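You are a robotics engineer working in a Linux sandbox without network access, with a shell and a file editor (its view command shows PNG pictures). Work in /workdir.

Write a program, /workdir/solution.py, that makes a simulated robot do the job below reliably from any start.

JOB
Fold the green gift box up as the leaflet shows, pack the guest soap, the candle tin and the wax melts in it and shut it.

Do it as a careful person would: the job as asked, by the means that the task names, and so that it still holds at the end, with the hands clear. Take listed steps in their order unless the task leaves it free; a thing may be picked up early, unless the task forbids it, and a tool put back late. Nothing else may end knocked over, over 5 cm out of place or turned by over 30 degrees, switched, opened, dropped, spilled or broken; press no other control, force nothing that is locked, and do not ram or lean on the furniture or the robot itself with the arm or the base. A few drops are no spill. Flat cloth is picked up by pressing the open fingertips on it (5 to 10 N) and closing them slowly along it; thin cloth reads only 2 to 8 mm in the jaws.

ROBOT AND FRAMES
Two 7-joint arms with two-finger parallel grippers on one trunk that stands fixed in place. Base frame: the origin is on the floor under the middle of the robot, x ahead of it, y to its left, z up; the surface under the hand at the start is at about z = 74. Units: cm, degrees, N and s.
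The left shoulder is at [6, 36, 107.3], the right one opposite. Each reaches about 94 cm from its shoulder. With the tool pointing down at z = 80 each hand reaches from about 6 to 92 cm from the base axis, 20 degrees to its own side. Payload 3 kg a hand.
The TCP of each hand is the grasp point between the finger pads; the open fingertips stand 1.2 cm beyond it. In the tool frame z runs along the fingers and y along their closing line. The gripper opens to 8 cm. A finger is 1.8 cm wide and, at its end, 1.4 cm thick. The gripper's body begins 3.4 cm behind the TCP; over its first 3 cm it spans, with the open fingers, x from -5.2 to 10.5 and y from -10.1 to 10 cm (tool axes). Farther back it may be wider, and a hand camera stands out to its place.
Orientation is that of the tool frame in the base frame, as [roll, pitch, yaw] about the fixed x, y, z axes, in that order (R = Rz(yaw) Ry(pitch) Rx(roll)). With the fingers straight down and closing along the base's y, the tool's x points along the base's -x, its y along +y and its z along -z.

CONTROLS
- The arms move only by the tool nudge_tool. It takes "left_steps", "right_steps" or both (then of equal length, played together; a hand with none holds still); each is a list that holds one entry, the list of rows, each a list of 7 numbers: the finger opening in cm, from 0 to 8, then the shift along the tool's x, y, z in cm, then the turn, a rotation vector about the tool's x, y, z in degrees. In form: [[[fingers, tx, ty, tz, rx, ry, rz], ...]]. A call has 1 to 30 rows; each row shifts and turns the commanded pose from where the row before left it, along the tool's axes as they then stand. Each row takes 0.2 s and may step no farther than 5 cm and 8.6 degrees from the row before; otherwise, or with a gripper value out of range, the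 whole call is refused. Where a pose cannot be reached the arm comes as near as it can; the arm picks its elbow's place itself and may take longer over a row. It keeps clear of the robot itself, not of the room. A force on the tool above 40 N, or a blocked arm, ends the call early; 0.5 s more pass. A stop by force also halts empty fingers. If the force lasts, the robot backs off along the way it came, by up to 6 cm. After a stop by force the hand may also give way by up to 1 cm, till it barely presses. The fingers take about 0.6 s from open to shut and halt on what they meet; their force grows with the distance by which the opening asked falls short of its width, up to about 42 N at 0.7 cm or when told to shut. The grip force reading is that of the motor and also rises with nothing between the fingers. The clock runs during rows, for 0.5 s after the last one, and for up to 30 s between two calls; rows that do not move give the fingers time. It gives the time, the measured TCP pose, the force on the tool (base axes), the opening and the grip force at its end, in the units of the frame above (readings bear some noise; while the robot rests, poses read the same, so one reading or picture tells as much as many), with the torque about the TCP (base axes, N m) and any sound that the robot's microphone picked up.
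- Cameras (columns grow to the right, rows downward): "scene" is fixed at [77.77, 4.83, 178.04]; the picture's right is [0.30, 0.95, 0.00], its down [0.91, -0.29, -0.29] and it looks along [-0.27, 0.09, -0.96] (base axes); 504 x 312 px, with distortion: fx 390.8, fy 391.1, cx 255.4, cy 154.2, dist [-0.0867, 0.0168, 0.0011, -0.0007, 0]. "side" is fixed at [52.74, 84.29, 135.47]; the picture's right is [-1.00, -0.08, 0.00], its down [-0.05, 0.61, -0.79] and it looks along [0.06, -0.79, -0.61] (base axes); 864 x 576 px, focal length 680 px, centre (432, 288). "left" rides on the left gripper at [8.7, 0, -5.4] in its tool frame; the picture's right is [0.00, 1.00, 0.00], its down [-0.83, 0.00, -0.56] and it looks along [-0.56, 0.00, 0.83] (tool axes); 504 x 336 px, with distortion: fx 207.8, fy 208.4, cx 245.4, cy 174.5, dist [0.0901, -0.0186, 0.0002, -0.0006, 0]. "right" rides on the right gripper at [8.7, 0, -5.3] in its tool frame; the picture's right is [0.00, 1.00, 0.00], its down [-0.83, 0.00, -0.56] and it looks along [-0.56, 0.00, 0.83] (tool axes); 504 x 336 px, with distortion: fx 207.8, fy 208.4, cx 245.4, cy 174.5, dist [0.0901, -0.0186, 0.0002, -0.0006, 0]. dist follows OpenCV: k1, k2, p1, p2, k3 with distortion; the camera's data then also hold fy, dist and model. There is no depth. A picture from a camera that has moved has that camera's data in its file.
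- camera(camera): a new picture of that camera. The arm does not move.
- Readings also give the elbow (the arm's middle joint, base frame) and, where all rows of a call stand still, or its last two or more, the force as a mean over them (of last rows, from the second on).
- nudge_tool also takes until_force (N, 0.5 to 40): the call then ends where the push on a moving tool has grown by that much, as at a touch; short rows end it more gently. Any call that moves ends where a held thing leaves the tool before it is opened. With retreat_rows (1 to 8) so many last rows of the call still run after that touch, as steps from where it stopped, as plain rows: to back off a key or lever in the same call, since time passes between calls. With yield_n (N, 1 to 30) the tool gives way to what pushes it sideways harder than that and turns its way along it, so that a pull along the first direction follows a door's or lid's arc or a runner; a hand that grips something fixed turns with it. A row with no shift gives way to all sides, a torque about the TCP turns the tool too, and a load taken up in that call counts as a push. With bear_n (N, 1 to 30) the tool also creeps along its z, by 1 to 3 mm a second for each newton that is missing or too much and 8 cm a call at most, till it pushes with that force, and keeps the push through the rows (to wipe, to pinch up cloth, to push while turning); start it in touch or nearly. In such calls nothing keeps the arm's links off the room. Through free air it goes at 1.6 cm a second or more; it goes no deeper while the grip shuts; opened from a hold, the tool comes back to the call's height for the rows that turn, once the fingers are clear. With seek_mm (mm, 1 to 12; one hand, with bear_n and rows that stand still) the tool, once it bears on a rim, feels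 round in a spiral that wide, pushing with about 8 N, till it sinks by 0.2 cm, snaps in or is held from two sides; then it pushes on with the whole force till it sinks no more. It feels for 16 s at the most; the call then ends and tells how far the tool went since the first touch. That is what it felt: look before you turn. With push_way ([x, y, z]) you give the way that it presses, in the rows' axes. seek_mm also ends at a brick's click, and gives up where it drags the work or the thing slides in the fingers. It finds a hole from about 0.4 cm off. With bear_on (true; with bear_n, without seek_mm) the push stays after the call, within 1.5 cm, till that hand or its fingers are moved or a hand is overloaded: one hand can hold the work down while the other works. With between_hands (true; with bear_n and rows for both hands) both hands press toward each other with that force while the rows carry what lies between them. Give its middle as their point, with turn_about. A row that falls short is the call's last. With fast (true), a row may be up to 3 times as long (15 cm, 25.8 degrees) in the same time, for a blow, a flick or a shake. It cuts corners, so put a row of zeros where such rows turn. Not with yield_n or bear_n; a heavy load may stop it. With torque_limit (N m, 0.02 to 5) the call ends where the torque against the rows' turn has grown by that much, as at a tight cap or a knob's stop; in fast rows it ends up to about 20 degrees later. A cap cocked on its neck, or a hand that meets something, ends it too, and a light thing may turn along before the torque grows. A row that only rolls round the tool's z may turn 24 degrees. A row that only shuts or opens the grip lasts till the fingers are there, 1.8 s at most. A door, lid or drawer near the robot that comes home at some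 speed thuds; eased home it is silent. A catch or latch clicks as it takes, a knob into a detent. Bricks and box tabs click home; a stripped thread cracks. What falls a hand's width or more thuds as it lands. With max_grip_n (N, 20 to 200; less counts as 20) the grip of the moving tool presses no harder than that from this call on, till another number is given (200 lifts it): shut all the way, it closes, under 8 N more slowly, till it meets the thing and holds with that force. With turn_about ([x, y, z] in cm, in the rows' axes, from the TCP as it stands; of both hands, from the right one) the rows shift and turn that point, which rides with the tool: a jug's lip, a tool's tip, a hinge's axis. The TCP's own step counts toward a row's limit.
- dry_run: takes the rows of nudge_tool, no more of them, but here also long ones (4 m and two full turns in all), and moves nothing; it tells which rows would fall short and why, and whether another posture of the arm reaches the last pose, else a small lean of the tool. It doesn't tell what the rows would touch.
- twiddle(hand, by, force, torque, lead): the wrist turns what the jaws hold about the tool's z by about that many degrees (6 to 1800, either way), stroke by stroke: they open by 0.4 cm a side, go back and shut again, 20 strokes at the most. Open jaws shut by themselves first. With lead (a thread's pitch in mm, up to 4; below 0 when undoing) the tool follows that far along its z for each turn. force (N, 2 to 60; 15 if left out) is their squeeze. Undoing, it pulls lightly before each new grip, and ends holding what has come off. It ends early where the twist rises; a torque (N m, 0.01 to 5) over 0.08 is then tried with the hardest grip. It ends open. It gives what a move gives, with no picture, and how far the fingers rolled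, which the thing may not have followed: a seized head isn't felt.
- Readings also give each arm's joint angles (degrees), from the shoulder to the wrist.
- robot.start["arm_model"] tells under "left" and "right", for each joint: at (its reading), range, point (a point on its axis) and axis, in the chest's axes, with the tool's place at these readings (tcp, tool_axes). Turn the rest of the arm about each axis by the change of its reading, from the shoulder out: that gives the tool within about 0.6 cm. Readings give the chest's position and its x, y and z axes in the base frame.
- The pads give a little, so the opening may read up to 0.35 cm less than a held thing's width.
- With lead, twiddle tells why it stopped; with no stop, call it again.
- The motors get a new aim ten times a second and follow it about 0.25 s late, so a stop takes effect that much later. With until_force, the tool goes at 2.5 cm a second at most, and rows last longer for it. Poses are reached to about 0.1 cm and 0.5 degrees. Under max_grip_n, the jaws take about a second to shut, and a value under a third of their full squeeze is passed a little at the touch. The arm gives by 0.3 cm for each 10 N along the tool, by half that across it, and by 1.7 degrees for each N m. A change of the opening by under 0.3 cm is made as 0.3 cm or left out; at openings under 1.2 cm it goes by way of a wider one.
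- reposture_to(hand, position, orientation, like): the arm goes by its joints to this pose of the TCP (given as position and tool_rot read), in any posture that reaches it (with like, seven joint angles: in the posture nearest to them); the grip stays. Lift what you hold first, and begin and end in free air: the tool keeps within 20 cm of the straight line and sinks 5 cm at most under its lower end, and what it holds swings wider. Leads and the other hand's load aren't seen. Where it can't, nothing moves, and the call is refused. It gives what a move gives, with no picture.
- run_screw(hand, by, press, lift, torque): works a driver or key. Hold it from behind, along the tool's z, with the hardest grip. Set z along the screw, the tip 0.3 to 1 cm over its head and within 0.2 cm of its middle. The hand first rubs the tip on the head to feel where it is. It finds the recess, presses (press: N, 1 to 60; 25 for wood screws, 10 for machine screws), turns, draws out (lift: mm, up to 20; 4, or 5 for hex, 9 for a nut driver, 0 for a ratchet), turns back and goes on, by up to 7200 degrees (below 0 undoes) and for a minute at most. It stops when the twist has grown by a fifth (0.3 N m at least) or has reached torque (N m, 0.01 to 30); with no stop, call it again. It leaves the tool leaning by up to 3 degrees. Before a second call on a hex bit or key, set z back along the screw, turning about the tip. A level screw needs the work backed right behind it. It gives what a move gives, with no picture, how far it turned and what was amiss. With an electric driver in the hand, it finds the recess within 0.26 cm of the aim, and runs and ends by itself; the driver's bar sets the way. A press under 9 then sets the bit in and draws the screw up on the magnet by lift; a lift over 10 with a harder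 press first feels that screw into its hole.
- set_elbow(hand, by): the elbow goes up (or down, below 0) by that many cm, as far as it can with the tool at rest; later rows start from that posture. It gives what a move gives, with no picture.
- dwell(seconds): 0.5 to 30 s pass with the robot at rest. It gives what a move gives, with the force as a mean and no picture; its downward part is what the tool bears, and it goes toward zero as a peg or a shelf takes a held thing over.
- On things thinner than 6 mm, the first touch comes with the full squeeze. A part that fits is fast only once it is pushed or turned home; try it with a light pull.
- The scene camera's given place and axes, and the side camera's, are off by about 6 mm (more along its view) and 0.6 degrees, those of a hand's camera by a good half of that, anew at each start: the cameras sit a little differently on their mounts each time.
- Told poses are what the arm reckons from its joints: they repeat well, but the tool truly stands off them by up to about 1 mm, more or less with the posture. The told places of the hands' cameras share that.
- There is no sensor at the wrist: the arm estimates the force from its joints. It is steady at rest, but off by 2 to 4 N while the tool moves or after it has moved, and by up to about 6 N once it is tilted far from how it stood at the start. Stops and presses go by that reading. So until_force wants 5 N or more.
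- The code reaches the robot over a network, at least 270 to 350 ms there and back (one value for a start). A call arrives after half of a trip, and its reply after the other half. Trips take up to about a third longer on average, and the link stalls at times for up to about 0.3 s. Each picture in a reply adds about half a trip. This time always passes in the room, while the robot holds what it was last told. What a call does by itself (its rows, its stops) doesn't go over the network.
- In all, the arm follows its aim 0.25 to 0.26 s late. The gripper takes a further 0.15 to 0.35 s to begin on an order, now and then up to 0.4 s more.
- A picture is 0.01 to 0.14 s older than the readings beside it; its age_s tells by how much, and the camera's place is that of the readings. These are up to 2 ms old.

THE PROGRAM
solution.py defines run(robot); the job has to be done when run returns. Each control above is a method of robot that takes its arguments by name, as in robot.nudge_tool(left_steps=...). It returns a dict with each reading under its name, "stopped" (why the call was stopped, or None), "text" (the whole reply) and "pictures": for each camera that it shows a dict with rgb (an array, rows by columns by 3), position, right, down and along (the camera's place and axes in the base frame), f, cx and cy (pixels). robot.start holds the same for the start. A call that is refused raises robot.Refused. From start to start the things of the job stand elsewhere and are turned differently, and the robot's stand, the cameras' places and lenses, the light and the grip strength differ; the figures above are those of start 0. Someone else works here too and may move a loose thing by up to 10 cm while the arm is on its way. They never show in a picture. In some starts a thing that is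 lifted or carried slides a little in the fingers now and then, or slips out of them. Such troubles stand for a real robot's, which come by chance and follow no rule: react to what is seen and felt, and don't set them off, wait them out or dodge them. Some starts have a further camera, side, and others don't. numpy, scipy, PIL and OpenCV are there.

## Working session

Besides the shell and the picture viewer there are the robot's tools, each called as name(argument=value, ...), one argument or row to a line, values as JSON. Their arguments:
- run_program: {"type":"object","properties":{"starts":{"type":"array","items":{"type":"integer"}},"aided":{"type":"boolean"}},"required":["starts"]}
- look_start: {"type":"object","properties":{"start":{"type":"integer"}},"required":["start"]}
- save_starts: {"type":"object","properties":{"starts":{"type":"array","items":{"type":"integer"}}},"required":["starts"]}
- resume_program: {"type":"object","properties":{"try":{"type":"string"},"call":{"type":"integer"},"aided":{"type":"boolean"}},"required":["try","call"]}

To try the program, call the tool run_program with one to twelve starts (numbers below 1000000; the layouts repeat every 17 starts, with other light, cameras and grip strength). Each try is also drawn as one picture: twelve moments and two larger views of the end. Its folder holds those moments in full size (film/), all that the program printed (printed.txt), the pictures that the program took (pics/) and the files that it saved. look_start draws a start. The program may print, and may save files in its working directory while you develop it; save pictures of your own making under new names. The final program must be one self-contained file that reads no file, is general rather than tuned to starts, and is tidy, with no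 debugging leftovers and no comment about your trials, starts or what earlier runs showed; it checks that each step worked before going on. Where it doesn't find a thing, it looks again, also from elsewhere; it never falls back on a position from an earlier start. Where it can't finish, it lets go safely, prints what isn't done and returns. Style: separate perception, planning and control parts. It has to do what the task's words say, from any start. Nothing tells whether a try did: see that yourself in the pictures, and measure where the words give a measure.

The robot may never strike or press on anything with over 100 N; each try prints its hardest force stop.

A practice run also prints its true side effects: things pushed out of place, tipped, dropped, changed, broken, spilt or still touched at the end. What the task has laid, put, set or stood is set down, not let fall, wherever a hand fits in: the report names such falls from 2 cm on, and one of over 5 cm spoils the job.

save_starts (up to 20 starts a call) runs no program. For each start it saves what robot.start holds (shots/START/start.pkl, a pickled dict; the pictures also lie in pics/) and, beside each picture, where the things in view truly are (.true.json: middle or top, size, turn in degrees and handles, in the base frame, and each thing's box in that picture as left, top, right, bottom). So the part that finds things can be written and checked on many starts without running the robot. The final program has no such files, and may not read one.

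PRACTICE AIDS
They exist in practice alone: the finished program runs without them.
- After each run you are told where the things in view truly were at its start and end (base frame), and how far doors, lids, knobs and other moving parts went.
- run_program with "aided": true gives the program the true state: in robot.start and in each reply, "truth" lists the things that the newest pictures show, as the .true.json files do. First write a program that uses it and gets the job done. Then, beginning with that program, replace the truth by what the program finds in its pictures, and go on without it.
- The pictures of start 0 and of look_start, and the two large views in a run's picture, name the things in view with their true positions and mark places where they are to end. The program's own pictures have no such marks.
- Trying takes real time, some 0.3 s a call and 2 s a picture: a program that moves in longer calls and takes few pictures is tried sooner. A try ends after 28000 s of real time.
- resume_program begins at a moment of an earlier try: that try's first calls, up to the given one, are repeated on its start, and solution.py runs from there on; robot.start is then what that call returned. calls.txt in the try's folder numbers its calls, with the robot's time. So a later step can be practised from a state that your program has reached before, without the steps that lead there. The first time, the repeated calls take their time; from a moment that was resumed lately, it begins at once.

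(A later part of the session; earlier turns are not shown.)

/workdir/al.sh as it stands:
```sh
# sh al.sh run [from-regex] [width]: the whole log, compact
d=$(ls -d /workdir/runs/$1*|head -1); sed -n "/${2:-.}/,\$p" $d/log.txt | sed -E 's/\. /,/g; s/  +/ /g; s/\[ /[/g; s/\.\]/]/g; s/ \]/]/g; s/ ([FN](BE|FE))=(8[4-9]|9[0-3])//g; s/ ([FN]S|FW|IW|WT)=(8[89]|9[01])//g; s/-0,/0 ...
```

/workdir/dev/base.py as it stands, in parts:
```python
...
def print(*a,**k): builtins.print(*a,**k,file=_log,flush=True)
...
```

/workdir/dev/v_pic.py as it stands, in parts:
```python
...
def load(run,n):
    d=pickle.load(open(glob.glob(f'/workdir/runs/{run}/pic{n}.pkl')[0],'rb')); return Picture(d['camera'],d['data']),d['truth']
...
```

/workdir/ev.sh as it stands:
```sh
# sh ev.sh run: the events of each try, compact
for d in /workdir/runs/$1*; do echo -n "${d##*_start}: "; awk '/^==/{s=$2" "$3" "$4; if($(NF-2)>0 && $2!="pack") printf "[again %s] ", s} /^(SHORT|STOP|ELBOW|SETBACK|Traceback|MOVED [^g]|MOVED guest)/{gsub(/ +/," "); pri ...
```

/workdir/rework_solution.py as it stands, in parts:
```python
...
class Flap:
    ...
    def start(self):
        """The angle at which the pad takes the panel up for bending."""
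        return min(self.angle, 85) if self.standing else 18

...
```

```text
truly, parts that move: green gift box back wall turns from 90 (shut) to 0 (open) degrees: -0 at the start, -0.5 to 90.5 on the way, 87.5 at the end; green gift box left back ear turns from 90 (shut) to 0 (open) degrees: 0 at the start, -10.5 to 167 on the way, 89.4 at the end; green gift box left side turns from 90 (shut) to 0 (open) degrees: 0 at the start, 0 to 142 on the way, 89.3 at the end; green gift box lid turns from 90 (shut) to 0 (open) degrees: 0 at the start, -1.4 to 93.1 on the way, 93.1 at the end; green gift box left lid wing turns from 90 (shut) to 0 (open) degrees: 0 at the start, 0 to 164.2 on the way, 89 at the end; green gift box right back ear turns from 90 (shut) to 0 (open) degrees: 0 at the start, -18.1 to 170.4 on the way, 89.4 at the end; green gift box right side turns from 90 (shut) to 0 (open) degrees: 0 at the start, 0 to 145.5 on the way, 89.3 at the end; green gift box front wall turns from 90 (shut) to 0 (open) degrees: -0 at the start, -0.1 to 90.8 on the way, 89.4 at the end
The box is folded, packed and shut.

start 311: the program ran to its end; ended at 884 s after 400 calls; force stops 0; side effects: none; picture: runs/125_start311/film.png
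truly, at the start (base frame, cm): green gift box middle [51.4, 7.3, 74.1], turned -8.0 degrees; guest soap middle [45.3, -17.0, 75.1], turned 158.0 degrees; green gift box inside top [51.4, 7.4, 74.3], turned -8.0 degrees; candle tin middle [72.0, -13.7, 75.1], turned -35.0 degrees; wax melts middle [63.1, -20.7, 75.0], turned 165.0 degrees; green gift box back wall middle [53.0, 18.3, 74.1], turned to -0.0 degrees (shut 90.0, open 0.0); green gift box left back ear middle [42.5, 19.8, 74.1], turned to 0.0 degrees (shut 90.0, open 0.0); green gift box lid middle [54.6, 28.9, 74.1], turned to 0.0 degrees (shut 90.0, open 0.0); green gift box left lid wing middle [45.1, 30.6, 74.1], turned to 0.0 degrees (shut 90.0, open 0.0); green gift box left side middle [40.8, 8.8, 74.1], turned to -0.0 degrees (shut 90.0, open 0.0); green gift box right back ear middle [63.5, 16.7, 74.1], turned to 0.0 degrees (shut 90.0, open 0.0); green gift box right lid wing middle [64.2, 27.8, 74.1], turned to 0.0 degrees (shut 90.0, open 0.0); green gift box right side middle [61.9, 5.7, 74.1], turned to -0.0 degrees (shut 90.0, open 0.0); green gift box lid flap middle [56.1, 39.0, 74.1], turned to 0.0 degrees (shut 90.0, open 0.0); green gift box front wall middle [49.8, -3.8, 74.1], turned to -0.0 degrees (shut 90.0, open 0.0); green gift box inner wall middle [48.9, -9.4, 74.1], turned to 0.0 degrees (shut 90.0, open 0.0)
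truly, at the end (base frame, cm): green gift box middle [52.4, 5.7, 74.1], turned 2.0 degrees; guest soap middle [54.5, 9.1, 75.4], turned 92.0 degrees; green gift box inside top [52.4, 5.9, 74.3], turned 2.0 degrees; candle tin middle [48.3, 8.2, 75.4], turned -124.0 degrees; wax melts middle [52.5, 1.9, 75.3], turned 92.0 degrees; green gift box wall top middle [52.6, -2.6, 79.2], turned to 89.8 degrees (shut 90.0, open 0.0); green gift box right front ear middle [57.9, -2.5, 76.7], turned to 89.6 degrees (shut 90.0, open 0.0); green gift box lid flap middle [52.6, -1.8, 76.9], turned to 86.6 degrees (shut 90.0, open 0.0); green gift box front wall middle [52.6, -3.0, 76.7], turned to 89.4 degrees (shut 90.0, open 0.0); green gift box inner wall middle [52.6, -2.3, 76.7], turned to 89.4 degrees (shut 90.0, open 0.0); green gift box lid middle [52.3, 6.4, 79.1], turned to 93.1 degrees (shut 90.0, open 0.0); green gift box left front ear middle [47.4, -2.8, 76.7], turned to 89.6 degrees (shut 90.0, open 0.0); green gift box right lid wing middle [60.1, 6.3, 77.1], turned to 89.7 degrees (shut 90.0, open 0.0); green gift box right side middle [60.5, 5.9, 76.7], turned to 89.3 degrees (shut 90.0, open 0.0); green gift box left lid wing middle [44.6, 5.9, 77.1], turned to 89.4 degrees (shut 90.0, open 0.0); green gift box left side middle [44.2, 5.5, 76.7], turned to 89.3 degrees (shut 90.0, open 0.0)
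truly, parts that move: green gift box back wall turns from 90 (shut) to 0 (open) degrees: -0 at the start, -1 to 90.5 on the way, 87.5 at the end; green gift box left back ear turns from 90 (shut) to 0 (open) degrees: 0 at the start, -10.6 to 168.7 on the way, 89.4 at the end; green gift box lid turns from 90 (shut) to 0 (open) degrees: 0 at the start, -1.3 to 93.1 on the way, 93.1 at the end; green gift box left lid wing turns from 90 (shut) to 0 (open) degrees: 0 at the start, 0 to 163.2 on the way, 89.4 at the end; green gift box left side turns from 90 (shut) to 0 (open) degrees: -0 at the start, -0 to 142.1 on the way, 89.3 at the end; green gift box right back ear turns from 90 (shut) to 0 (open) degrees: 0 at the start, -16.3 to 167.5 on the way, 89.5 at the end; green gift box right lid wing turns from 90 (shut) to 0 (open) degrees: 0 at the start, 0 to 164 on the way, 89.7 at the end; green gift box right side turns from 90 (shut) to 0 (open) degrees: -0 at the start, -0 to 144.7 on the way, 89.3 at the end
The box is folded, packed and shut.
```

```bash
cd /workdir && sh ev.sh 125 400; for s in 300 308 309; do grep -B4 -A1 '^STOP.*limit' runs/125_start$s/log.txt | sed -E 's/ ([FN](BE|FE|S)|FW|IW|WT)=-?[0-9]+//g; s/  +/ /g; s/stopped in row.*from//' | cut -c1-170; done; tail -3 runs/125_start301/log.txt | cut -c1-200
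```

```text
300: measure how the: STOP stopped in row 8 (right hand): the fo #2 | measure how the: SETBACK stopped in row 8 (right hand): the #2 | [again measure how the] pack the box: SETBACK the candle tin came down on someth #362 | t=982
301: [again bring the blank] pack the box: ELBOW [-5.61, -41.4, 137.41] #392 #392 | t=1047
302: t=897
303: [again bring the blank] t=858
304: [again bring the blank] find the items: SETBACK the fingers came down on something #100 | [again find the items] t=1004
305: [again bring the blank] [again bring the blank] [again bring the blank] [again bring the blank] t=993
306: [again bring the blank] lock the front: STOP stopped in row 3 (right hand): the he #274 | t=1034
307: find the items: SETBACK the candle tin is not squarely in  #131 | [again find the items] t=932
308: measure how the: STOP stopped in row 7 (left hand): the for #1 | measure how the: SETBACK stopped in row 7 (left hand): the  #1 | [again measure how the] t=921
309: measure how the: STOP stopped in row 7 (right hand): the fo #1 | measure how the: SETBACK stopped in row 7 (right hand): the #1 | [again measure how the] t=882
310: [again bring the blank] t=890
311: t=882
== measure how the cameras sit 0 #0 t=0
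REFUSED right it found no way there; nothing moved l[-4.88 5.76 28.33] F[ 1. -1. 0.] g8.0 r[ 3.14 -42.57 29.06] F[ 2. 1. -1.] g8.0 [58.8, 12.3] -12.0 0 #1
STOP  after the stop) (hand on the other arm); the commanded pose is now the measured one #2
SETBACK  l[-4.91 5.87 28.33] F[-2. 1. 2.] g8.0 r[ -1.43 -13.87 28.97] F[ 4. -2. -2.] g8.0 [58.8, 12.3] -12.0 0 #2
== measure how the cameras sit 0 #0 t=0
REFUSED right it found no way there; nothing moved l[-2.78 3.6 25.52] F[0. 0. 0.] g8.0 r[ -0.92 -37.26 29.19] F[0. 0. 0.] g8.0 [59.5, 12.6] 3.0 0 #0
STOP  after the stop) (hand on the other arm); the commanded pose is now the measured one #1
SETBACK  l[-2.46 5.12 25.28] F[ 3. 8. -2.] g8.0 r[ -2.12 -16.04 28.93] F[-1. -0. 1.] g8.0 [59.5, 12.6] 3.0 0 #1
== measure how the cameras sit 0 #0 t=0
REFUSED right it found no way there; nothing moved l[-4.58 3.07 25.9 ] F[0. 0. 0.] g8.0 r[-10.81 -36.65 31.76] F[0. 0. 0.] g8.0 [65.1, 7.7] -12.0 0 #0
STOP  after the stop) (hand on the other arm); the commanded pose is now the measured one #1
SETBACK  l[-4.58 3.2 25.9 ] F[3. 1. 1.] g8.0 r[ -3.77 -17.24 29.6 ] F[-1. -1. -0.] g8.0 [65.1, 7.7] -12.0 0 #1
SEEN 0.86 [49.51  3.95] 2.1 LOCKED BW=81 FBE=69 Fw=97 F=72 L=92 NBE=67 Nw=166 err [ 0.01 -0.35] 0.1 Fw=5 F=-15 Nw=76 #462
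ITEMS g[2.48 3.42] 94 e0.3/2 c*[-3.62  2.49] 2 e0.4/0 w[ 0.16 -3.7 ] 92 e0.4/0 #462
END t=1047 real=1131 l[ 5.09 22.1  28.92] F[-2.  0. -1.] g8.0 r[  4.97 -11.85  23.01] F[-2.  2.  1.] g8.0 FFE=90 FS=89 Fw=91 F=87 FW=89 IW=90 L=93 NFE=90 NS=89 Nw=90 WT=90 [49.5, 4.3] 2.0 0 #462
```

```bash
cd /workdir && grep -H -B3 '^REFUSED' runs/1{02,04,13,23,24,25}_*/log.txt | grep -E 'REFUSED' | sed -E 's/runs.//; s/.log.txt//; s/ F\[[^]]*\] g[0-9.]+//g; s/it found no way there; nothing moved/noway/; s/  +/ /g' | cut -c1-120; python3 - <<'E'
import pickle,glob,numpy as np
L=[];R=[]
for f in glob.glob('/workdir/shots/*/start.pkl'):
    s=pickle.load(open(f,'rb')); L.append(s['left_position']); R.append(s['right_position'])
L=np.array(L);R=np.array(R); print(L.min(0),L.max(0),R.min(0),R.max(0),(L-R)[:,1].min())
E
sed -n '/== pack the box 1/,/== pack the box 3/p' runs/125_start300/log.txt | sed -E 's/ l\[[^]]*\] F\[[^]]*\] g[0-9.]+//; s/ ([FN](BE|FE|w|S)|F|L|BW|FW|IW|WT)=-?[0-9]+//g; s/  +/ /g' | cut -c1-150; grep -E '^(== bring|dragged|shifted|SEEN)' runs/125_start305/log.txt | head -14 | sed -E 's/ r\[[^]]*\] F\[[^]]*\] g[0-9.]+//;s/  +/ /g' | cut -c1-120; grep '^STOP' runs/125_start306/log.txt | cut -c1-200
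```

```text
104_start3:REFUSED right noway l[ 8.51 36.21 26.98] r[-10.13 10.77 23.06] BW=22 FBE=88 Fw=91 F=27 IW=90 L=3 NBE=87 NFE=9
104_start3:REFUSED right noway l[ 8.52 36.17 26.97] r[-3.09 -9.26 23. ] FFE=90 FS=89 Fw=91 F=27 FW=89 IW=90 L=3 NBE=87 N
113_start1:REFUSED right noway l[ 5.11 37.48 26.94] r[ 4.43 -11.65 29.07] FFE=90 FS=89 Fw=92 F=4 FW=89 IW=92 L=4 NFE=90 
113_start12:REFUSED right noway l[ 1.51 8.87 25.33] r[ -8.97 -32.05 29.03] [58.4, 11.4] 7.0 0 #1
123_start16:REFUSED right noway l[-12.05 -3.2 32.44] r[ 4.89 -49.48 31.45] [64.9, 9.3] -25.0 0 #0
124_start212:REFUSED right noway l[ 0.61 5.04 32.73] r[ 4.16 -44.83 29.21] [61.9, 11.9] -6.0 0 #0
125_start300:REFUSED right noway l[-4.88 5.76 28.33] r[ 3.14 -42.57 29.06] [58.8, 12.3] -12.0 0 #1
125_start305:REFUSED right noway l[-7.79 3.88 22.51] r[ 7.68 -40.37 27.19] [64.9, 9.3] -25.0 0 #0
125_start308:REFUSED right noway l[-2.78 3.6 25.52] r[ -0.92 -37.26 29.19] [59.5, 12.6] 3.0 0 #0
125_start309:REFUSED right noway l[-4.58 3.07 25.9 ] r[-10.81 -36.65 31.76] [65.1, 7.7] -12.0 0 #0
[40.72  3.48 97.47] [ 68.14  27.03 107.93] [ 37.97 -49.71  97.31] [ 62.97 -19.71 107.91] 33.36
== pack the box 1 #317 t=699
ITEMS c*[84. -8.19] 0 e0.1/0 w[ 58.85 -24.15] 164 e0.2/0 g[2.51 3.14] 92 e0.2/2 #321
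ITEMS c*[84. -8.19] 0 e0.1/0 w[ 58.85 -24.15] 164 e0.2/0 g[2.51 3.14] 92 e0.2/2 #324
ITEMS c*[84. -8.19] 0 e0.1/0 w[ 58.85 -24.15] 164 e0.2/0 g[2.51 3.14] 92 e0.2/2 #326
gripped r[ 26.48 -15.66 0.97] F[-0. -1. -1.] g5.1 [57.6, 7.4] 0.0 0 #329
carried r[ 15.17 -29.39 4.21] F[ 1. -0. -2.] g5.1 [57.6, 7.4] 0.0 0 #331
down r[ 15.28 -29.5 0.97] F[-1. -0. -1.] g5.1 [57.6, 7.4] 0.0 0 #332
SEEN 0.91 [57.65 7.35] 0.1 LOCKED err [ 0.05 -0.05] 0.1 #341
ITEMS w*[ 58.85 -24.15] 164 e0.2/0 g*[2.51 3.14] 92 e0.2/2 c*[ 72.99 -22.35] 0 e0.3/0 #341
== pack the box 2 #341 t=740
ITEMS w*[ 58.68 -24.02] 164 e0.0/0 g[2.51 3.14] 92 e0.2/2 c*[ 72.78 -22.12] 0 e0.0/0 #345
ITEMS w*[ 58.78 -23.92] 164 e0.1/0 g[2.51 3.14] 92 e0.2/2 c*[ 72.88 -22.12] 0 e0.1/0 #347
ITEMS w*[ 58.68 -24.02] 164 e0.0/0 g[2.51 3.14] 92 e0.2/2 c*[ 72.84 -22.13] 0 e0.0/0 #349
gripped r[ 15.33 -29.45 0.89] F[ 2. -1. -1.] g5.1 [57.6, 7.4] 0.0 0 #352
carried r[-3.57 2.49 7.61] F[ 0. -4. -3.] g5.1 [57.6, 7.4] 0.0 0 #355
down r[-3.52 2.59 6.19] F[ 2. -1. -2.] g5.1 [57.6, 7.4] 0.0 0 #356
carried r[ 15.35 -29.46 4.13] F[ 1. 1. -1.] g5.1 [57.6, 7.4] 0.0 0 #359
down r[ 15.32 -29.41 0.99] F[ 1. -1. -0.] g5.1 [57.6, 7.4] 0.0 0 #360
SETBACK the candle tin came down on something r[ 15.24 -29.52 8.62] F[ 2. -2. -2.] g6.1 [57.6, 7.4] 0.0 0 #362
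SEEN 0.91 [57.65 7.34] 0.2 LOCKED err [ 0.05 -0.06] 0.2 #370
ITEMS w*[ 58.88 -24.12] 164 e0.2/0 g*[2.51 3.14] 92 e0.2/2 c*[ 73.3 -22.27] 0 e0.3/0 #370
== pack the box 3 #370 t=805
SEEN 0.80 [64.81 9.41] -24.6 err [-0.09 0.11] 0.4 #7
SEEN 0.98 [64.91 9.26] -24.6 err [ 0.01 -0.04] 0.4 #15
== bring the blank within reach 0 #15 t=27
SEEN 0.98 [64.9 9.27] -24.6 err [-0. -0.03] 0.4 #26
dragged l[-1.58 4.68 0.3 ] F[ 3. 4. 11.] g8.0 [61.5, 6.9] -14.0 0 #32
SEEN 0.96 [61.38 6.88] -13.7 err [-0.02 -0.02] 0.3 #39
== bring the blank within reach 1 #39 t=68
dragged l[-0.5 5.43 0.31] F[ 2. 2. 11.] g8.0 [61.0, 6.5] -11.0 0 #46
SEEN 0.97 [60.92 6.42] -11.1 err [0.02 0.02] -0.1 #52
== bring the blank within reach 2 #52 t=93
dragged l[-0.44 5.97 0.33] F[-0. 5. 12.] g8.0 [61.0, 6.2] -10.0 0 #59
SEEN 0.97 [60.9 6.17] -9.6 err [ 0. -0.03] 0.4 #65
== bring the blank within reach 3 #65 t=116
dragged l[-0.18 5.99 0.31] F[ 1. 2. 11.] g8.0 [60.8, 6.1] -9.0 0 #72
STOP stopped in row 3 (right hand): the held thing left the tool; the commanded pose is now the measured one #274
```

```bash
cd /workdir && cat src/3_planning.py
```

```text
# ---------------------------------------------------------------------------------------------
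# Planning
# ---------------------------------------------------------------------------------------------

Block = namedtuple('Block', 'frame half_u half_v height')

# Heights of the fingertips above the table.
GRASP_HEIGHT, OVER_ITEMS, OVER_WALLS, OVER_ALL = 0.9, 4.2, 7.6, 29.0

DRIFT = (1.2, 0, 6)  # the shift and turn that squeezing two staggered pairs of panels gives the blank

# Each item's u, v and turn in the box, which is filled from the back.
PACKING = {'guest soap': (2.3, 3.2, 90), 'candle tin': (-3.7, 2.5, 0), 'wax melts': (0, -3.8, 90)}


class Scene:
    """What is known of the table and the things on it."""

    def __init__(self):
        self.table_edge = self.leaflet = self.box = None
        self.items = {}

    def inside(self, name):
        return name in self.items and self.box.surrounds(self.items[name])

    def packed(self, name):
        """Whether an item lies in the box and clear of where the wings and the flap will go."""
        return self.inside(name) and abs(self.box.local(self.items[name].point(rim_of(ITEMS[name])))).max() < GOAL + 0.7

    def move_box(self, box):
        for name in filter(self.inside, ITEMS):
            u, v, _ = self.box.local(self.items[name].origin)
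            self.items[name] = box.offset(u, v, self.items[name].yaw - self.box.yaw)
        self.box = box

    def leaflet_stand(self):
        return Block(self.leaflet.offset(LEAFLET_DEPTH / 2, 0), LEAFLET_DEPTH / 2, LEAFLET_WIDTH / 2, LEAFLET_HEIGHT)

    def obstacles(self, but):
        """Everything that the right hand must miss when it handles an item."""
        box, wall, blocks = self.box, WALL + CARD, [self.leaflet_stand()]
        for name, frame in self.items.items():
            if name != but:
                kind = ITEMS[name]
                turns, half = ((0, 30, 60), 0.4) if kind.round else ((0,), 0.5)
                blocks += [Block(frame.offset(0, 0, by), half * kind.length, half * kind.width, kind.height + CARD)
                           for by in turns]
        if box.angles:
            blocks += [Block(box.offset(side * SIDE_HINGE, 0), CARD / 2, END_HINGE, wall) for side in (-1, 1)]
            blocks += [Block(box.offset(0, side * EAR_HINGE), SIDE_HINGE, 0.45, wall) for side in (-1, 1)]
            blocks.append(Block(box.offset(0, 22), SIDE_HINGE, 7, 16))
            if not box.locked:
                blocks.append(Block(box.offset(0, -12), SIDE_HINGE, 4, 8))
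        return blocks


def gap(points, blocks):
    """How near the points, taken along their last axis but one, come to any of the blocks."""
    gaps = []
    for frame, half_u, half_v, height in blocks:
        beyond = abs(frame.local(points)) - [half_u, half_v, height]
        gaps.append(np.linalg.norm(np.maximum(beyond, 0), axis=-1) + np.minimum(beyond.max(axis=-1), 0))
    return np.min(gaps, axis=(0, -1))


class Grasp(namedtuple('Grasp', 'name spot axes opening')):
    """A hold on an item from above: the jaws close across the spot's u."""

    def at(self, point, yaw=None):
        return self._replace(spot=Frame(*point[:2], self.spot.yaw if yaw is None else yaw))

    def pose(self, z, grip=0.0):
        return self.spot.pose((0, 0, z), self.axes, grip)

    def item_points(self, z=GRASP_HEIGHT):
        return self.spot.point(rim_of(ITEMS[self.name]) + (z - GRASP_HEIGHT) * UP)

    def finger_points(self, z=GRASP_HEIGHT):
        pad = self.opening / 2
        return self._placed([(x, side * y, TIP) for side in (-1, 1) for x in (-HALF_FINGER, 0, HALF_FINGER)
                             for y in (pad, pad + FINGER + 0.1)], z)

    def body_points(self, z=GRASP_HEIGHT):
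        """Points a little outside the gripper's body and its camera."""
        body = [(x, y, -5) for x in (-4, 4) for y in (-11.5, -6, 6, 11.5)]
        return self._placed(body + [(12, 0, -6), (-6.5, 0, -6)], z)

    def hand_points(self, z=GRASP_HEIGHT):
        return np.r_[self.finger_points(z), self.body_points(z)]

    def _placed(self, points, z):
        pose = self.pose(z)
        return pose.p + np.array(points) @ pose.R.T


def elbow_room(scene, frame):
    """How far the hands keep from the leaflet while they fold a blank that lies at a frame."""
    hands = [(np.interp(v, [20, 26], [20.5, 18]), v, 0) for v in range(-20, 35, 2)]
    return gap(frame.point(hands), [scene.leaflet_stand()])


def work_place(scene):
    """Where the blank lies well on the table and leaves the hands room, also once folding has turned it.
    With its front folded up, it can lie further to the right, so that the right hand reaches the lid."""
    ys = (2.5, 6, 6, 1 if scene.box.locked else 6)
    for x in np.arange(max(scene.table_edge + 16, 49), scene.table_edge + 11, -0.5):
        place = Frame(x, np.interp(x, (44, 51, 55, 63), ys), -4)
        if min(elbow_room(scene, place), elbow_room(scene, place.offset(*DRIFT))) > 2:
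            break
    return place


def lies_at(box, place, shift=2.0, twist=3.5):
    return place.distance(box) < shift and abs(wrapped(box.yaw - place.yaw)) < twist


def workable(scene, leeway):
    """Whether the hands can go on folding the blank where it lies."""
    box, place = scene.box, work_place(scene)
    return lies_at(box, place, leeway, 14) and elbow_room(scene, box) > min(0, elbow_room(scene, place) - 1.5)


def lane(box, place):
    """The ground that the blank sweeps on its way to the work place, and the fingers there."""
    middle, half = (12.6, 21.6) if box.locked else (7.4, 26.8)
    blocks = [Block(place.offset(0, middle - 0.4), 16, half + 3.2, 9)]
    for part in np.linspace(0, 1, 8):
        x, y, _ = box.origin + part * (place.origin - box.origin)
        passing = Frame(x, y, box.yaw + part * wrapped(place.yaw - box.yaw))
        blocks.append(Block(passing.offset(0, middle), 13.2, half, 9))
    return blocks


def in_the_way(scene, blocks):
    return [name for name, frame in scene.items.items() if gap(frame.point(rim_of(ITEMS[name])), blocks) < 1.5]


def lean_to_reach(frame, shoulder):
    """How far the fingers have to point outward to reach a place."""
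    return np.interp(np.linalg.norm((frame.origin - shoulder)[:2]), [76, 82, 86, 90], [0, 14, 25, 38])


def plan_grasp(scene, name, shoulder, like=90):
    """The grasp with most room round the hand, near a wrist angle, and the room that it has."""
    kind, frame, blocks = ITEMS[name], scene.items[name], scene.obstacles(name)
    lean, outward = lean_to_reach(frame, shoulder), unit((frame.origin - shoulder) * [1, 1, 0])
    options = []
    for yaw in np.arange(-180, 360, 15) if kind.round else frame.yaw + np.arange(-360, 361, 180):
        spot = Frame(*frame.origin[:2], yaw)
        way = outward @ spot.R
        for spare in (1.4, 0.9, 0.5) if WRIST_RANGE[0] <= yaw <= WRIST_RANGE[1] else ():
            grasp = Grasp(name, spot, turn(np.cross(way, UP), lean) @ lengthwise(), kind.width + 2 * spare)
            room, body = min(gap(grasp.hand_points(), blocks), spare), grasp.body_points()
            low = max(0, TABLE + 4 - body[:, 2].min()) + 4 * abs(way[1]) * sin(lean)
            wide = max(0, abs(body[:, 1]).max() - abs(shoulder[1]) - 12)
            options.append((room - 0.3 * low - 0.1 * wide - 0.002 * abs(yaw - like), room, grasp))
    _, room, grasp = max(options, key=lambda option: option[0])
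    return grasp, room


def free_ground(scene, step):
    return level_grid(np.arange(scene.table_edge + 7, 73, step), np.arange(-38, -19, step), TABLE).reshape(-1, 1, 3)


def plan_parking(scene, grasp, keep_clear):
    """The same grasp over the nearest free spot on the right hand's side of the table."""
    spots, blocks = free_ground(scene, 1.0), scene.obstacles(grasp.name)
    shifts = spots - grasp.spot.origin
    item = grasp.item_points() + shifts
    room = np.minimum(gap(item, blocks) - 2, gap(grasp.hand_points() + shifts, blocks))
    passing = np.min([gap(item - part * shifts, blocks) for part in np.arange(0.1, 1, 0.1)], axis=0)
    merit = (8 * np.minimum(room, 2.5) + 30 * np.minimum(gap(item, keep_clear), 3.5) + 6 * np.minimum(passing, 0.5)
             - np.linalg.norm(shifts[:, 0], axis=1))
    return grasp.at(spots[np.argmax(merit), 0])


def plan_packing(scene, grasp):
    """The grasp over the item's place in the box, or over the nearest with room; None without any."""
    box, blocks, (u, v, square) = scene.box, scene.obstacles(grasp.name), PACKING[grasp.name]
    spots = np.array([u, v, 0]) + level_grid(*[np.arange(-10, 10.1, 0.4)] * 2, CARD).reshape(-1, 1, 3)
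    options = []
    for by in (0, 90):
        yaws = box.yaw + square + by + np.arange(-360, 361, 180)
        yaw = min(yaws[(yaws >= WRIST_RANGE[0]) & (yaws <= WRIST_RANGE[1])], key=lambda yaw: abs(yaw - grasp.spot.yaw))
        centred = grasp.at(box.origin, yaw)._replace(opening=ITEMS[grasp.name].width + 0.9)
        item = centred.item_points() + box.way(spots)
        room = np.min([gap(item, blocks), gap(centred.hand_points() + box.way(spots), blocks),
                       GOAL + 0.3 - abs(box.local(item)).max(axis=(1, 2))], axis=0)
        merit = np.minimum(room, 0.3) - 0.01 * np.linalg.norm(spots[:, 0, :2] - [u, v], axis=1) - by / 3000
        best = np.argmax(merit)
        options.append((merit[best], room[best], centred.at(box.point(spots[best, 0]))))
    _, room, target = max(options, key=lambda option: option[0])
    return target if room > 0.1 else None


def plan_route(scene, grasp, target):
    """Poses that carry an item low, round the others, from one grasp to another and turn it where there is room."""
    box, blocks = scene.box, scene.obstacles(grasp.name)
    if box.surrounds(grasp.spot):
        return [grasp.pose(OVER_WALLS), target.pose(OVER_WALLS)]
    if box.surrounds(target.spot):
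        entry = target.at(box.point((box.local(target.spot.origin)[0], -15, 0)))
        return plan_route(scene, grasp, entry) + [entry.pose(OVER_WALLS), target.pose(OVER_WALLS)]

    spots = np.r_[free_ground(scene, 3.0), [[grasp.spot.origin], [target.spot.origin]]]
    turning = [grasp.at(grasp.spot.origin, yaw) for yaw in np.linspace(grasp.spot.yaw, target.spot.yaw, 8)]
    stages = [(hold, 1) for hold in turning] + [(end, k / 12) for end in (grasp, target) for k in range(1, 12)]

    def room(points):
        return np.min([gap(points(hold) + part * (spots - hold.spot.origin), blocks) for hold, part in stages], axis=0)

    beside, below = room(lambda hold: hold.hand_points(OVER_ITEMS)), room(Grasp.item_points)
    length = sum(np.linalg.norm(spots[:, 0] - end.spot.origin, axis=1) for end in (grasp, target))
    via = spots[np.argmax(80 * np.minimum(beside, 0.75) + 25 * np.minimum(below, 1) - length), 0]
    return [hold.pose(OVER_ITEMS) for hold in (grasp, grasp.at(via), target.at(via), target)]
```

```bash
cd /workdir && sed -n '388,395p' runs/125_start301/q.txt | sed -E 's/^([0-9]+ [a-z_]+) \[[^]]*\] e\[[^]]*\] p\[[^]]*\]/\1/' | cut -c1-120; grep -E '#(38[5-9]|39[0-9])$' runs/125_start301/log.txt | sed -E 's/ l\[[^]]*\] F\[[^]]*\] g[0-9.]+//; s/ ([FN](BE|FE|w|S)|F|L|BW|FW|IW|WT)=-?[0-9]+//g; s/  +/ /g' | cut -c1-150; grep -B4 'SETBACK the fingers' runs/125_start304/log.txt | sed -E 's/ l\[[^]]*\] F\[[^]]*\] g[0-9.]+//; s/ ([FN](BE|FE|w|S)|F|L|BW|FW|IW|WT)=-?[0-9]+//g; s/  +/ /g' | cut -c1-150;  grep -A3 'SETBACK the fingers' runs/125_start304/log.txt | grep ITEMS; grep -B4 -A3 'SETBACK the candle' runs/125_start307/log.txt | sed -E 's/ l\[[^]]*\] F\[[^]]*\] g[0-9.]+//; s/ ([FN](BE|FE|w|S)|F|L|BW|FW|IW|WT)=-?[0-9]+//g; s/  +/ /g' | cut -c1-150; python3 - <<'E'
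import glob,re
m=[]
for d in glob.glob('/workdir/runs/12[345]_*'):
    e=[eval(re.findall(r'e(\[[^]]*\])',l)[1]) for l in open(d+'/q.txt')]
    m.append(min(e[3:],key=lambda p:p[1]))
print(sorted(m,key=lambda p:p[1])[:8])
E
```

```text
452 nudge_tool [31, 22, -4, 134, 81, 36, -138] e[23, -27, 134] p[50, -9, 82]
453 nudge_tool [37, 22, -3, 129, 81, 33, -130] e[22, -24, 133] p[50, -2, 84]
454 nudge_tool [36, 26, -2, 128, 85, 32, -134] e[23, -24, 132] p[50, -2, 81]
455 nudge_tool [36, 26, -2, 128, 85, 32, -134] e[23, -24, 132] p[50, -2, 81]
456 nudge_tool [36, 27, -2, 127, 85, 32, -135] e[24, -23, 132] p[50, -2, 81]
457 nudge_tool [37, 22, -2, 129, 81, 32, -130] e[22, -25, 133] p[50, -2, 84]
458 nudge_tool [34, 0, -7, 138, 58, 41, -110] e[13, -32, 139] p[50, -7, 98]
459 reposture_to [48, 21, -23, 103, 16, 76, 17] e[21, -25, 134] p[55, -7, 98]
ITEMS c*[ 43.04 -25. ] 0 e0.1/0 w*[ 53.23 -26.09] 106 e0.1/0 g[2.44 3.4 ] 92 e0.3/0 #388
ITEMS c*[ 36.24 -22.05] 0 e0.2/0 w*[ 53.23 -25.99] 106 e0.2/0 g[2.44 3.4 ] 92 e0.3/0 #390
ELBOW [-5.61, -41.4, 137.41] #392
ITEMS c*[ 36.24 -22.05] 0 e0.2/0 w[ 53.23 -25.99] 106 e0.2/0 g[2.44 3.4 ] 92 e0.3/0 #394
gripped r[-14.15 -26.1 0.97] F[-2. 3. 1.] g5.1 [49.4, 4.5] 2.0 0 #397
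== find the items and clear them out of the way 0 #89 t=167
ITEMS w*[ 79.69 -17.23] 90 e0.1/0 c[ 54.73 -32.84] 0 e0.3/0 g*[ 63.3 -24.98] 76 e0.1/0 #94
ITEMS w*[ 79.8 -17.14] 90 e0.1/0 c[ 54.73 -32.84] 0 e0.3/0 g[ 63.3 -24.98] 76 e0.1/0 #96
ITEMS w*[ 79.73 -17.22] 90 e0.1/0 c[ 54.73 -32.84] 0 e0.3/0 g[ 63.3 -24.98] 76 e0.1/0 #98
SETBACK the fingers came down on something r[ 18.49 -22.49 2.06] F[-0. 1. 2.] g6.6 [62.5, 6.3] -3.0 0 #100
ITEMS w*[ 75.23 -13.51] 90 e0.2/1 c*[ 54.83 -32.71] 0 e0.3/0 g*[ 63.5  -24.98] 76 e0.1/0 #107
ITEMS c*[ 71.44 -14.3 ] 0 e0.2/0 w[ 74.87 -27.78] 150 e0.1/0 g[ 42.49 -24.83] 46 e0.1/0 #124
ITEMS c*[ 71.44 -14.3 ] 0 e0.2/0 w[ 74.87 -27.78] 150 e0.1/0 g[ 42.49 -24.83] 46 e0.1/0 #126
ITEMS c*[ 71.44 -14.3 ] 0 e0.2/0 w[ 74.87 -27.78] 150 e0.1/0 g[ 42.49 -24.83] 46 e0.1/0 #128
gripped r[ 19.64 -19.07 0.91] F[-2. -2. 1.] g0.0 [51.7, 4.8] 0.0 0 #131
SETBACK the candle tin is not squarely in the jaws r[ 19.64 -19.07 0.91] F[-2. -2. 1.] g0.0 [51.7, 4.8] 0.0 0 #131
SEEN 0.95 [51.84 4.9 ] -0.6 err [0.14 0.1 ] -0.6 #138
ITEMS c[ 71.44 -14.3 ] 0 e5.5/0 w[ 74.87 -27.78] 150 e0.1/0 g*[ 42.54 -24.88] 46 e0.1/0 #138
== find the items and clear them out of the way 1 #138 t=266
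[[-6, -41, 137], [4, -40, 140], [3, -40, 140], [-4, -39, 138], [-4, -39, 138], [6, -38, 140], [6, -38, 140], [-1, -38, 139]]
```

View /workdir/runs/125_start301/film.png

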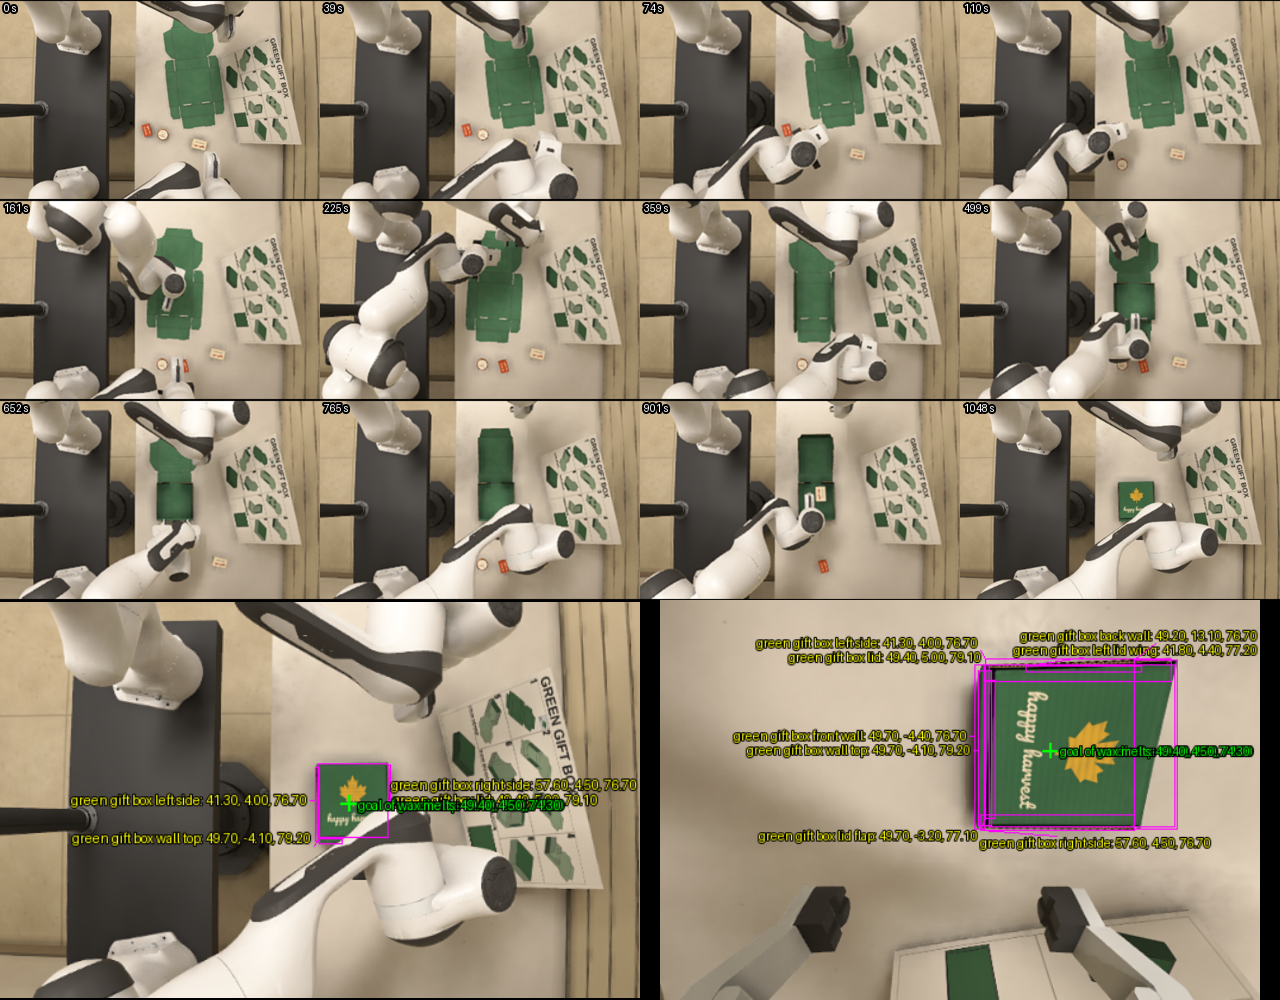

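```bash
cd /workdir && grep -E '^(38[4-9]|39[0-9]) ' runs/125_start301/q.txt | sed -E 's/^([0-9]+ [a-z_]+) \[[^]]*\] e\[[^]]*\] p\[[^]]*\]/\1/' | cut -c1-120; grep -l -E "STOP.*(elbow|arm on|wall|blocked)" runs/*/log.txt | head -20; grep -h -E "STOP.*(elbow|wall|blocked)" runs/*/log.txt | cut -c1-220 | sort | uniq | head -8
```

```text
385 reposture_to [43, 17, -18, 99, 13, 84, 20] e[20, -26, 135] p[55, -7, 104]
386 reposture_to [17, -26, -1, 150, 0, 56, -73] e[0, -38, 139] p[43, -25, 104]
387 nudge_tool [17, -10, -1, 158, 0, 32, -74] e[8, -36, 140] p[43, -25, 91]
389 nudge_tool [17, 4, -1, 158, 0, 17, -74] e[16, -33, 138] p[43, -25, 83]
391 reposture_to [17, -27, -1, 150, 0, 56, -74] e[0, -38, 139] p[43, -25, 104]
392 reposture_to [25, -38, 0, 158, 0, 59, -65] e[-6, -41, 137] p[36, -22, 104]
393 nudge_tool [25, -2, 0, 168, 0, 14, -65] e[12, -33, 139] p[36, -22, 83]
395 nudge_tool [25, -2, 0, 168, 0, 14, -65] e[12, -33, 139] p[36, -22, 83]
396 nudge_tool [25, 16, 0, 164, 0, 0, -65] e[21, -29, 135] p[36, -22, 76]
397 nudge_tool [25, 16, 0, 164, 0, 0, -65] e[21, -29, 135] p[36, -22, 76]
398 nudge_tool [24, 8, 0, 166, 0, 6, -65] e[17, -31, 138] p[36, -22, 79]
399 nudge_tool [56, 21, -16, 133, 12, 27, 29] e[18, -22, 134] p[46, -3, 83]
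runs/010_start6/log.txt
runs/021_start6/log.txt
runs/064_start6/log.txt
runs/070_start6/log.txt
runs/076_start6/log.txt
runs/081_start13/log.txt
runs/081_start6/log.txt
runs/081_start8/log.txt
runs/082_start8/log.txt
runs/083_start13/log.txt
runs/083_start8/log.txt
runs/084_start8/log.txt
runs/088_start1/log.txt
runs/088_start3/log.txt
runs/108_start3/log.txt
runs/110_start13/log.txt
runs/115_start1/log.txt
runs/116_start1/log.txt
runs/117_start1/log.txt
runs/118_start7/log.txt
STOP stopped in row 1 (left hand): the arm was blocked (arm near the other arm); the commanded pose is now the measured one
STOP stopped in row 14 (right hand): the arm was blocked (forearm on something outside); the commanded pose is now the measured one #4
STOP stopped in row 14 (right hand): the arm was blocked; the commanded pose is now the measured one #3
STOP stopped in row 16 (right hand): the arm was blocked (forearm on something outside); the commanded pose is now the measured one #38
STOP stopped in row 17 (right hand): the arm was blocked (forearm on something outside); the commanded pose is now the measured one #17
STOP stopped in row 17 (right hand): the arm was blocked (forearm on something outside); the commanded pose is now the measured one #58
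STOP stopped in row 2 (left hand): the arm was blocked (arm near the other arm); the commanded pose is now the meas
STOP stopped in row 2 (left hand): the arm was blocked (arm near the other arm); the commanded pose is now the measured one
```

```bash
cd /workdir && for d in 081_start13 081_start6 081_start8 082_start8 083_start13 083_start8 084_start8 088_start1 088_start3 108_start3 110_start13; do grep -E "STOP.*(elbow|wall|blocked)" runs/$d/log.txt | head -1 | while read l; do n=${l##*#}; echo -n "$d $(echo $l | cut -c22-90) :: "; grep -E "^$n " runs/$d/q.txt 2>/dev/null | sed -E 's/^([0-9]+ [a-z_]+) \[[^]]*\] e\[[^]]*\] p\[[^]]*\]/\1/'; echo; done; done | grep -v '^$' | cut -c1-190
```

```text
081_start13  (right hand): the arm was blocked (forearm on something outside); th :: 
081_start6 7 (right hand): the arm was blocked (forearm on something outside); t :: 
081_start8  (right hand): the arm was blocked (forearm on something outside); th :: 
082_start8 k the front wall l[-2.23 18.96 19.95] F[-2. 2. 0.] g8.0 r[ -2.11 -15. :: 
083_start13  (right hand): the arm was blocked (forearm on something outside); th :: 14 nudge_tool [97, -19, -63, 131, -12, 66, 45] e[14, -42, 138] p[45, -12, 104]
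083_start8  (right hand): the arm was blocked; the commanded pose is now the mea :: 313 nudge_tool [-37, 23, 48, 139, -36, 31, -49] e[24, -42, 134] p[52, -23, 83]
084_start8 k the front wall l[ 5.94 21.99 19.8 ] F[-2. 0. -1.] g8.0 r[ 5.75 -12. :: 
088_start1 k the front wall l[ 4.71 21.44 23.01] F[-2. -3. -1.] g8.0 r[ 4.68 -12 :: 
088_start3 k the front wall l[ 4.92 21.26 22.98] F[ 0. 2. -1.] g8.0 r[ 5. -12.64 :: 
108_start3 se the back wall l[ 5.02 39.01 27. ] F[ 1. 1. -0.] g8.0 r[ 5.34 -9.95 :: 
110_start13 se the back wall l[ 4.33 40.99 27.05] F[ 2. -0. 2.] g8.0 r[ 5.26 -7.9 :: 
```

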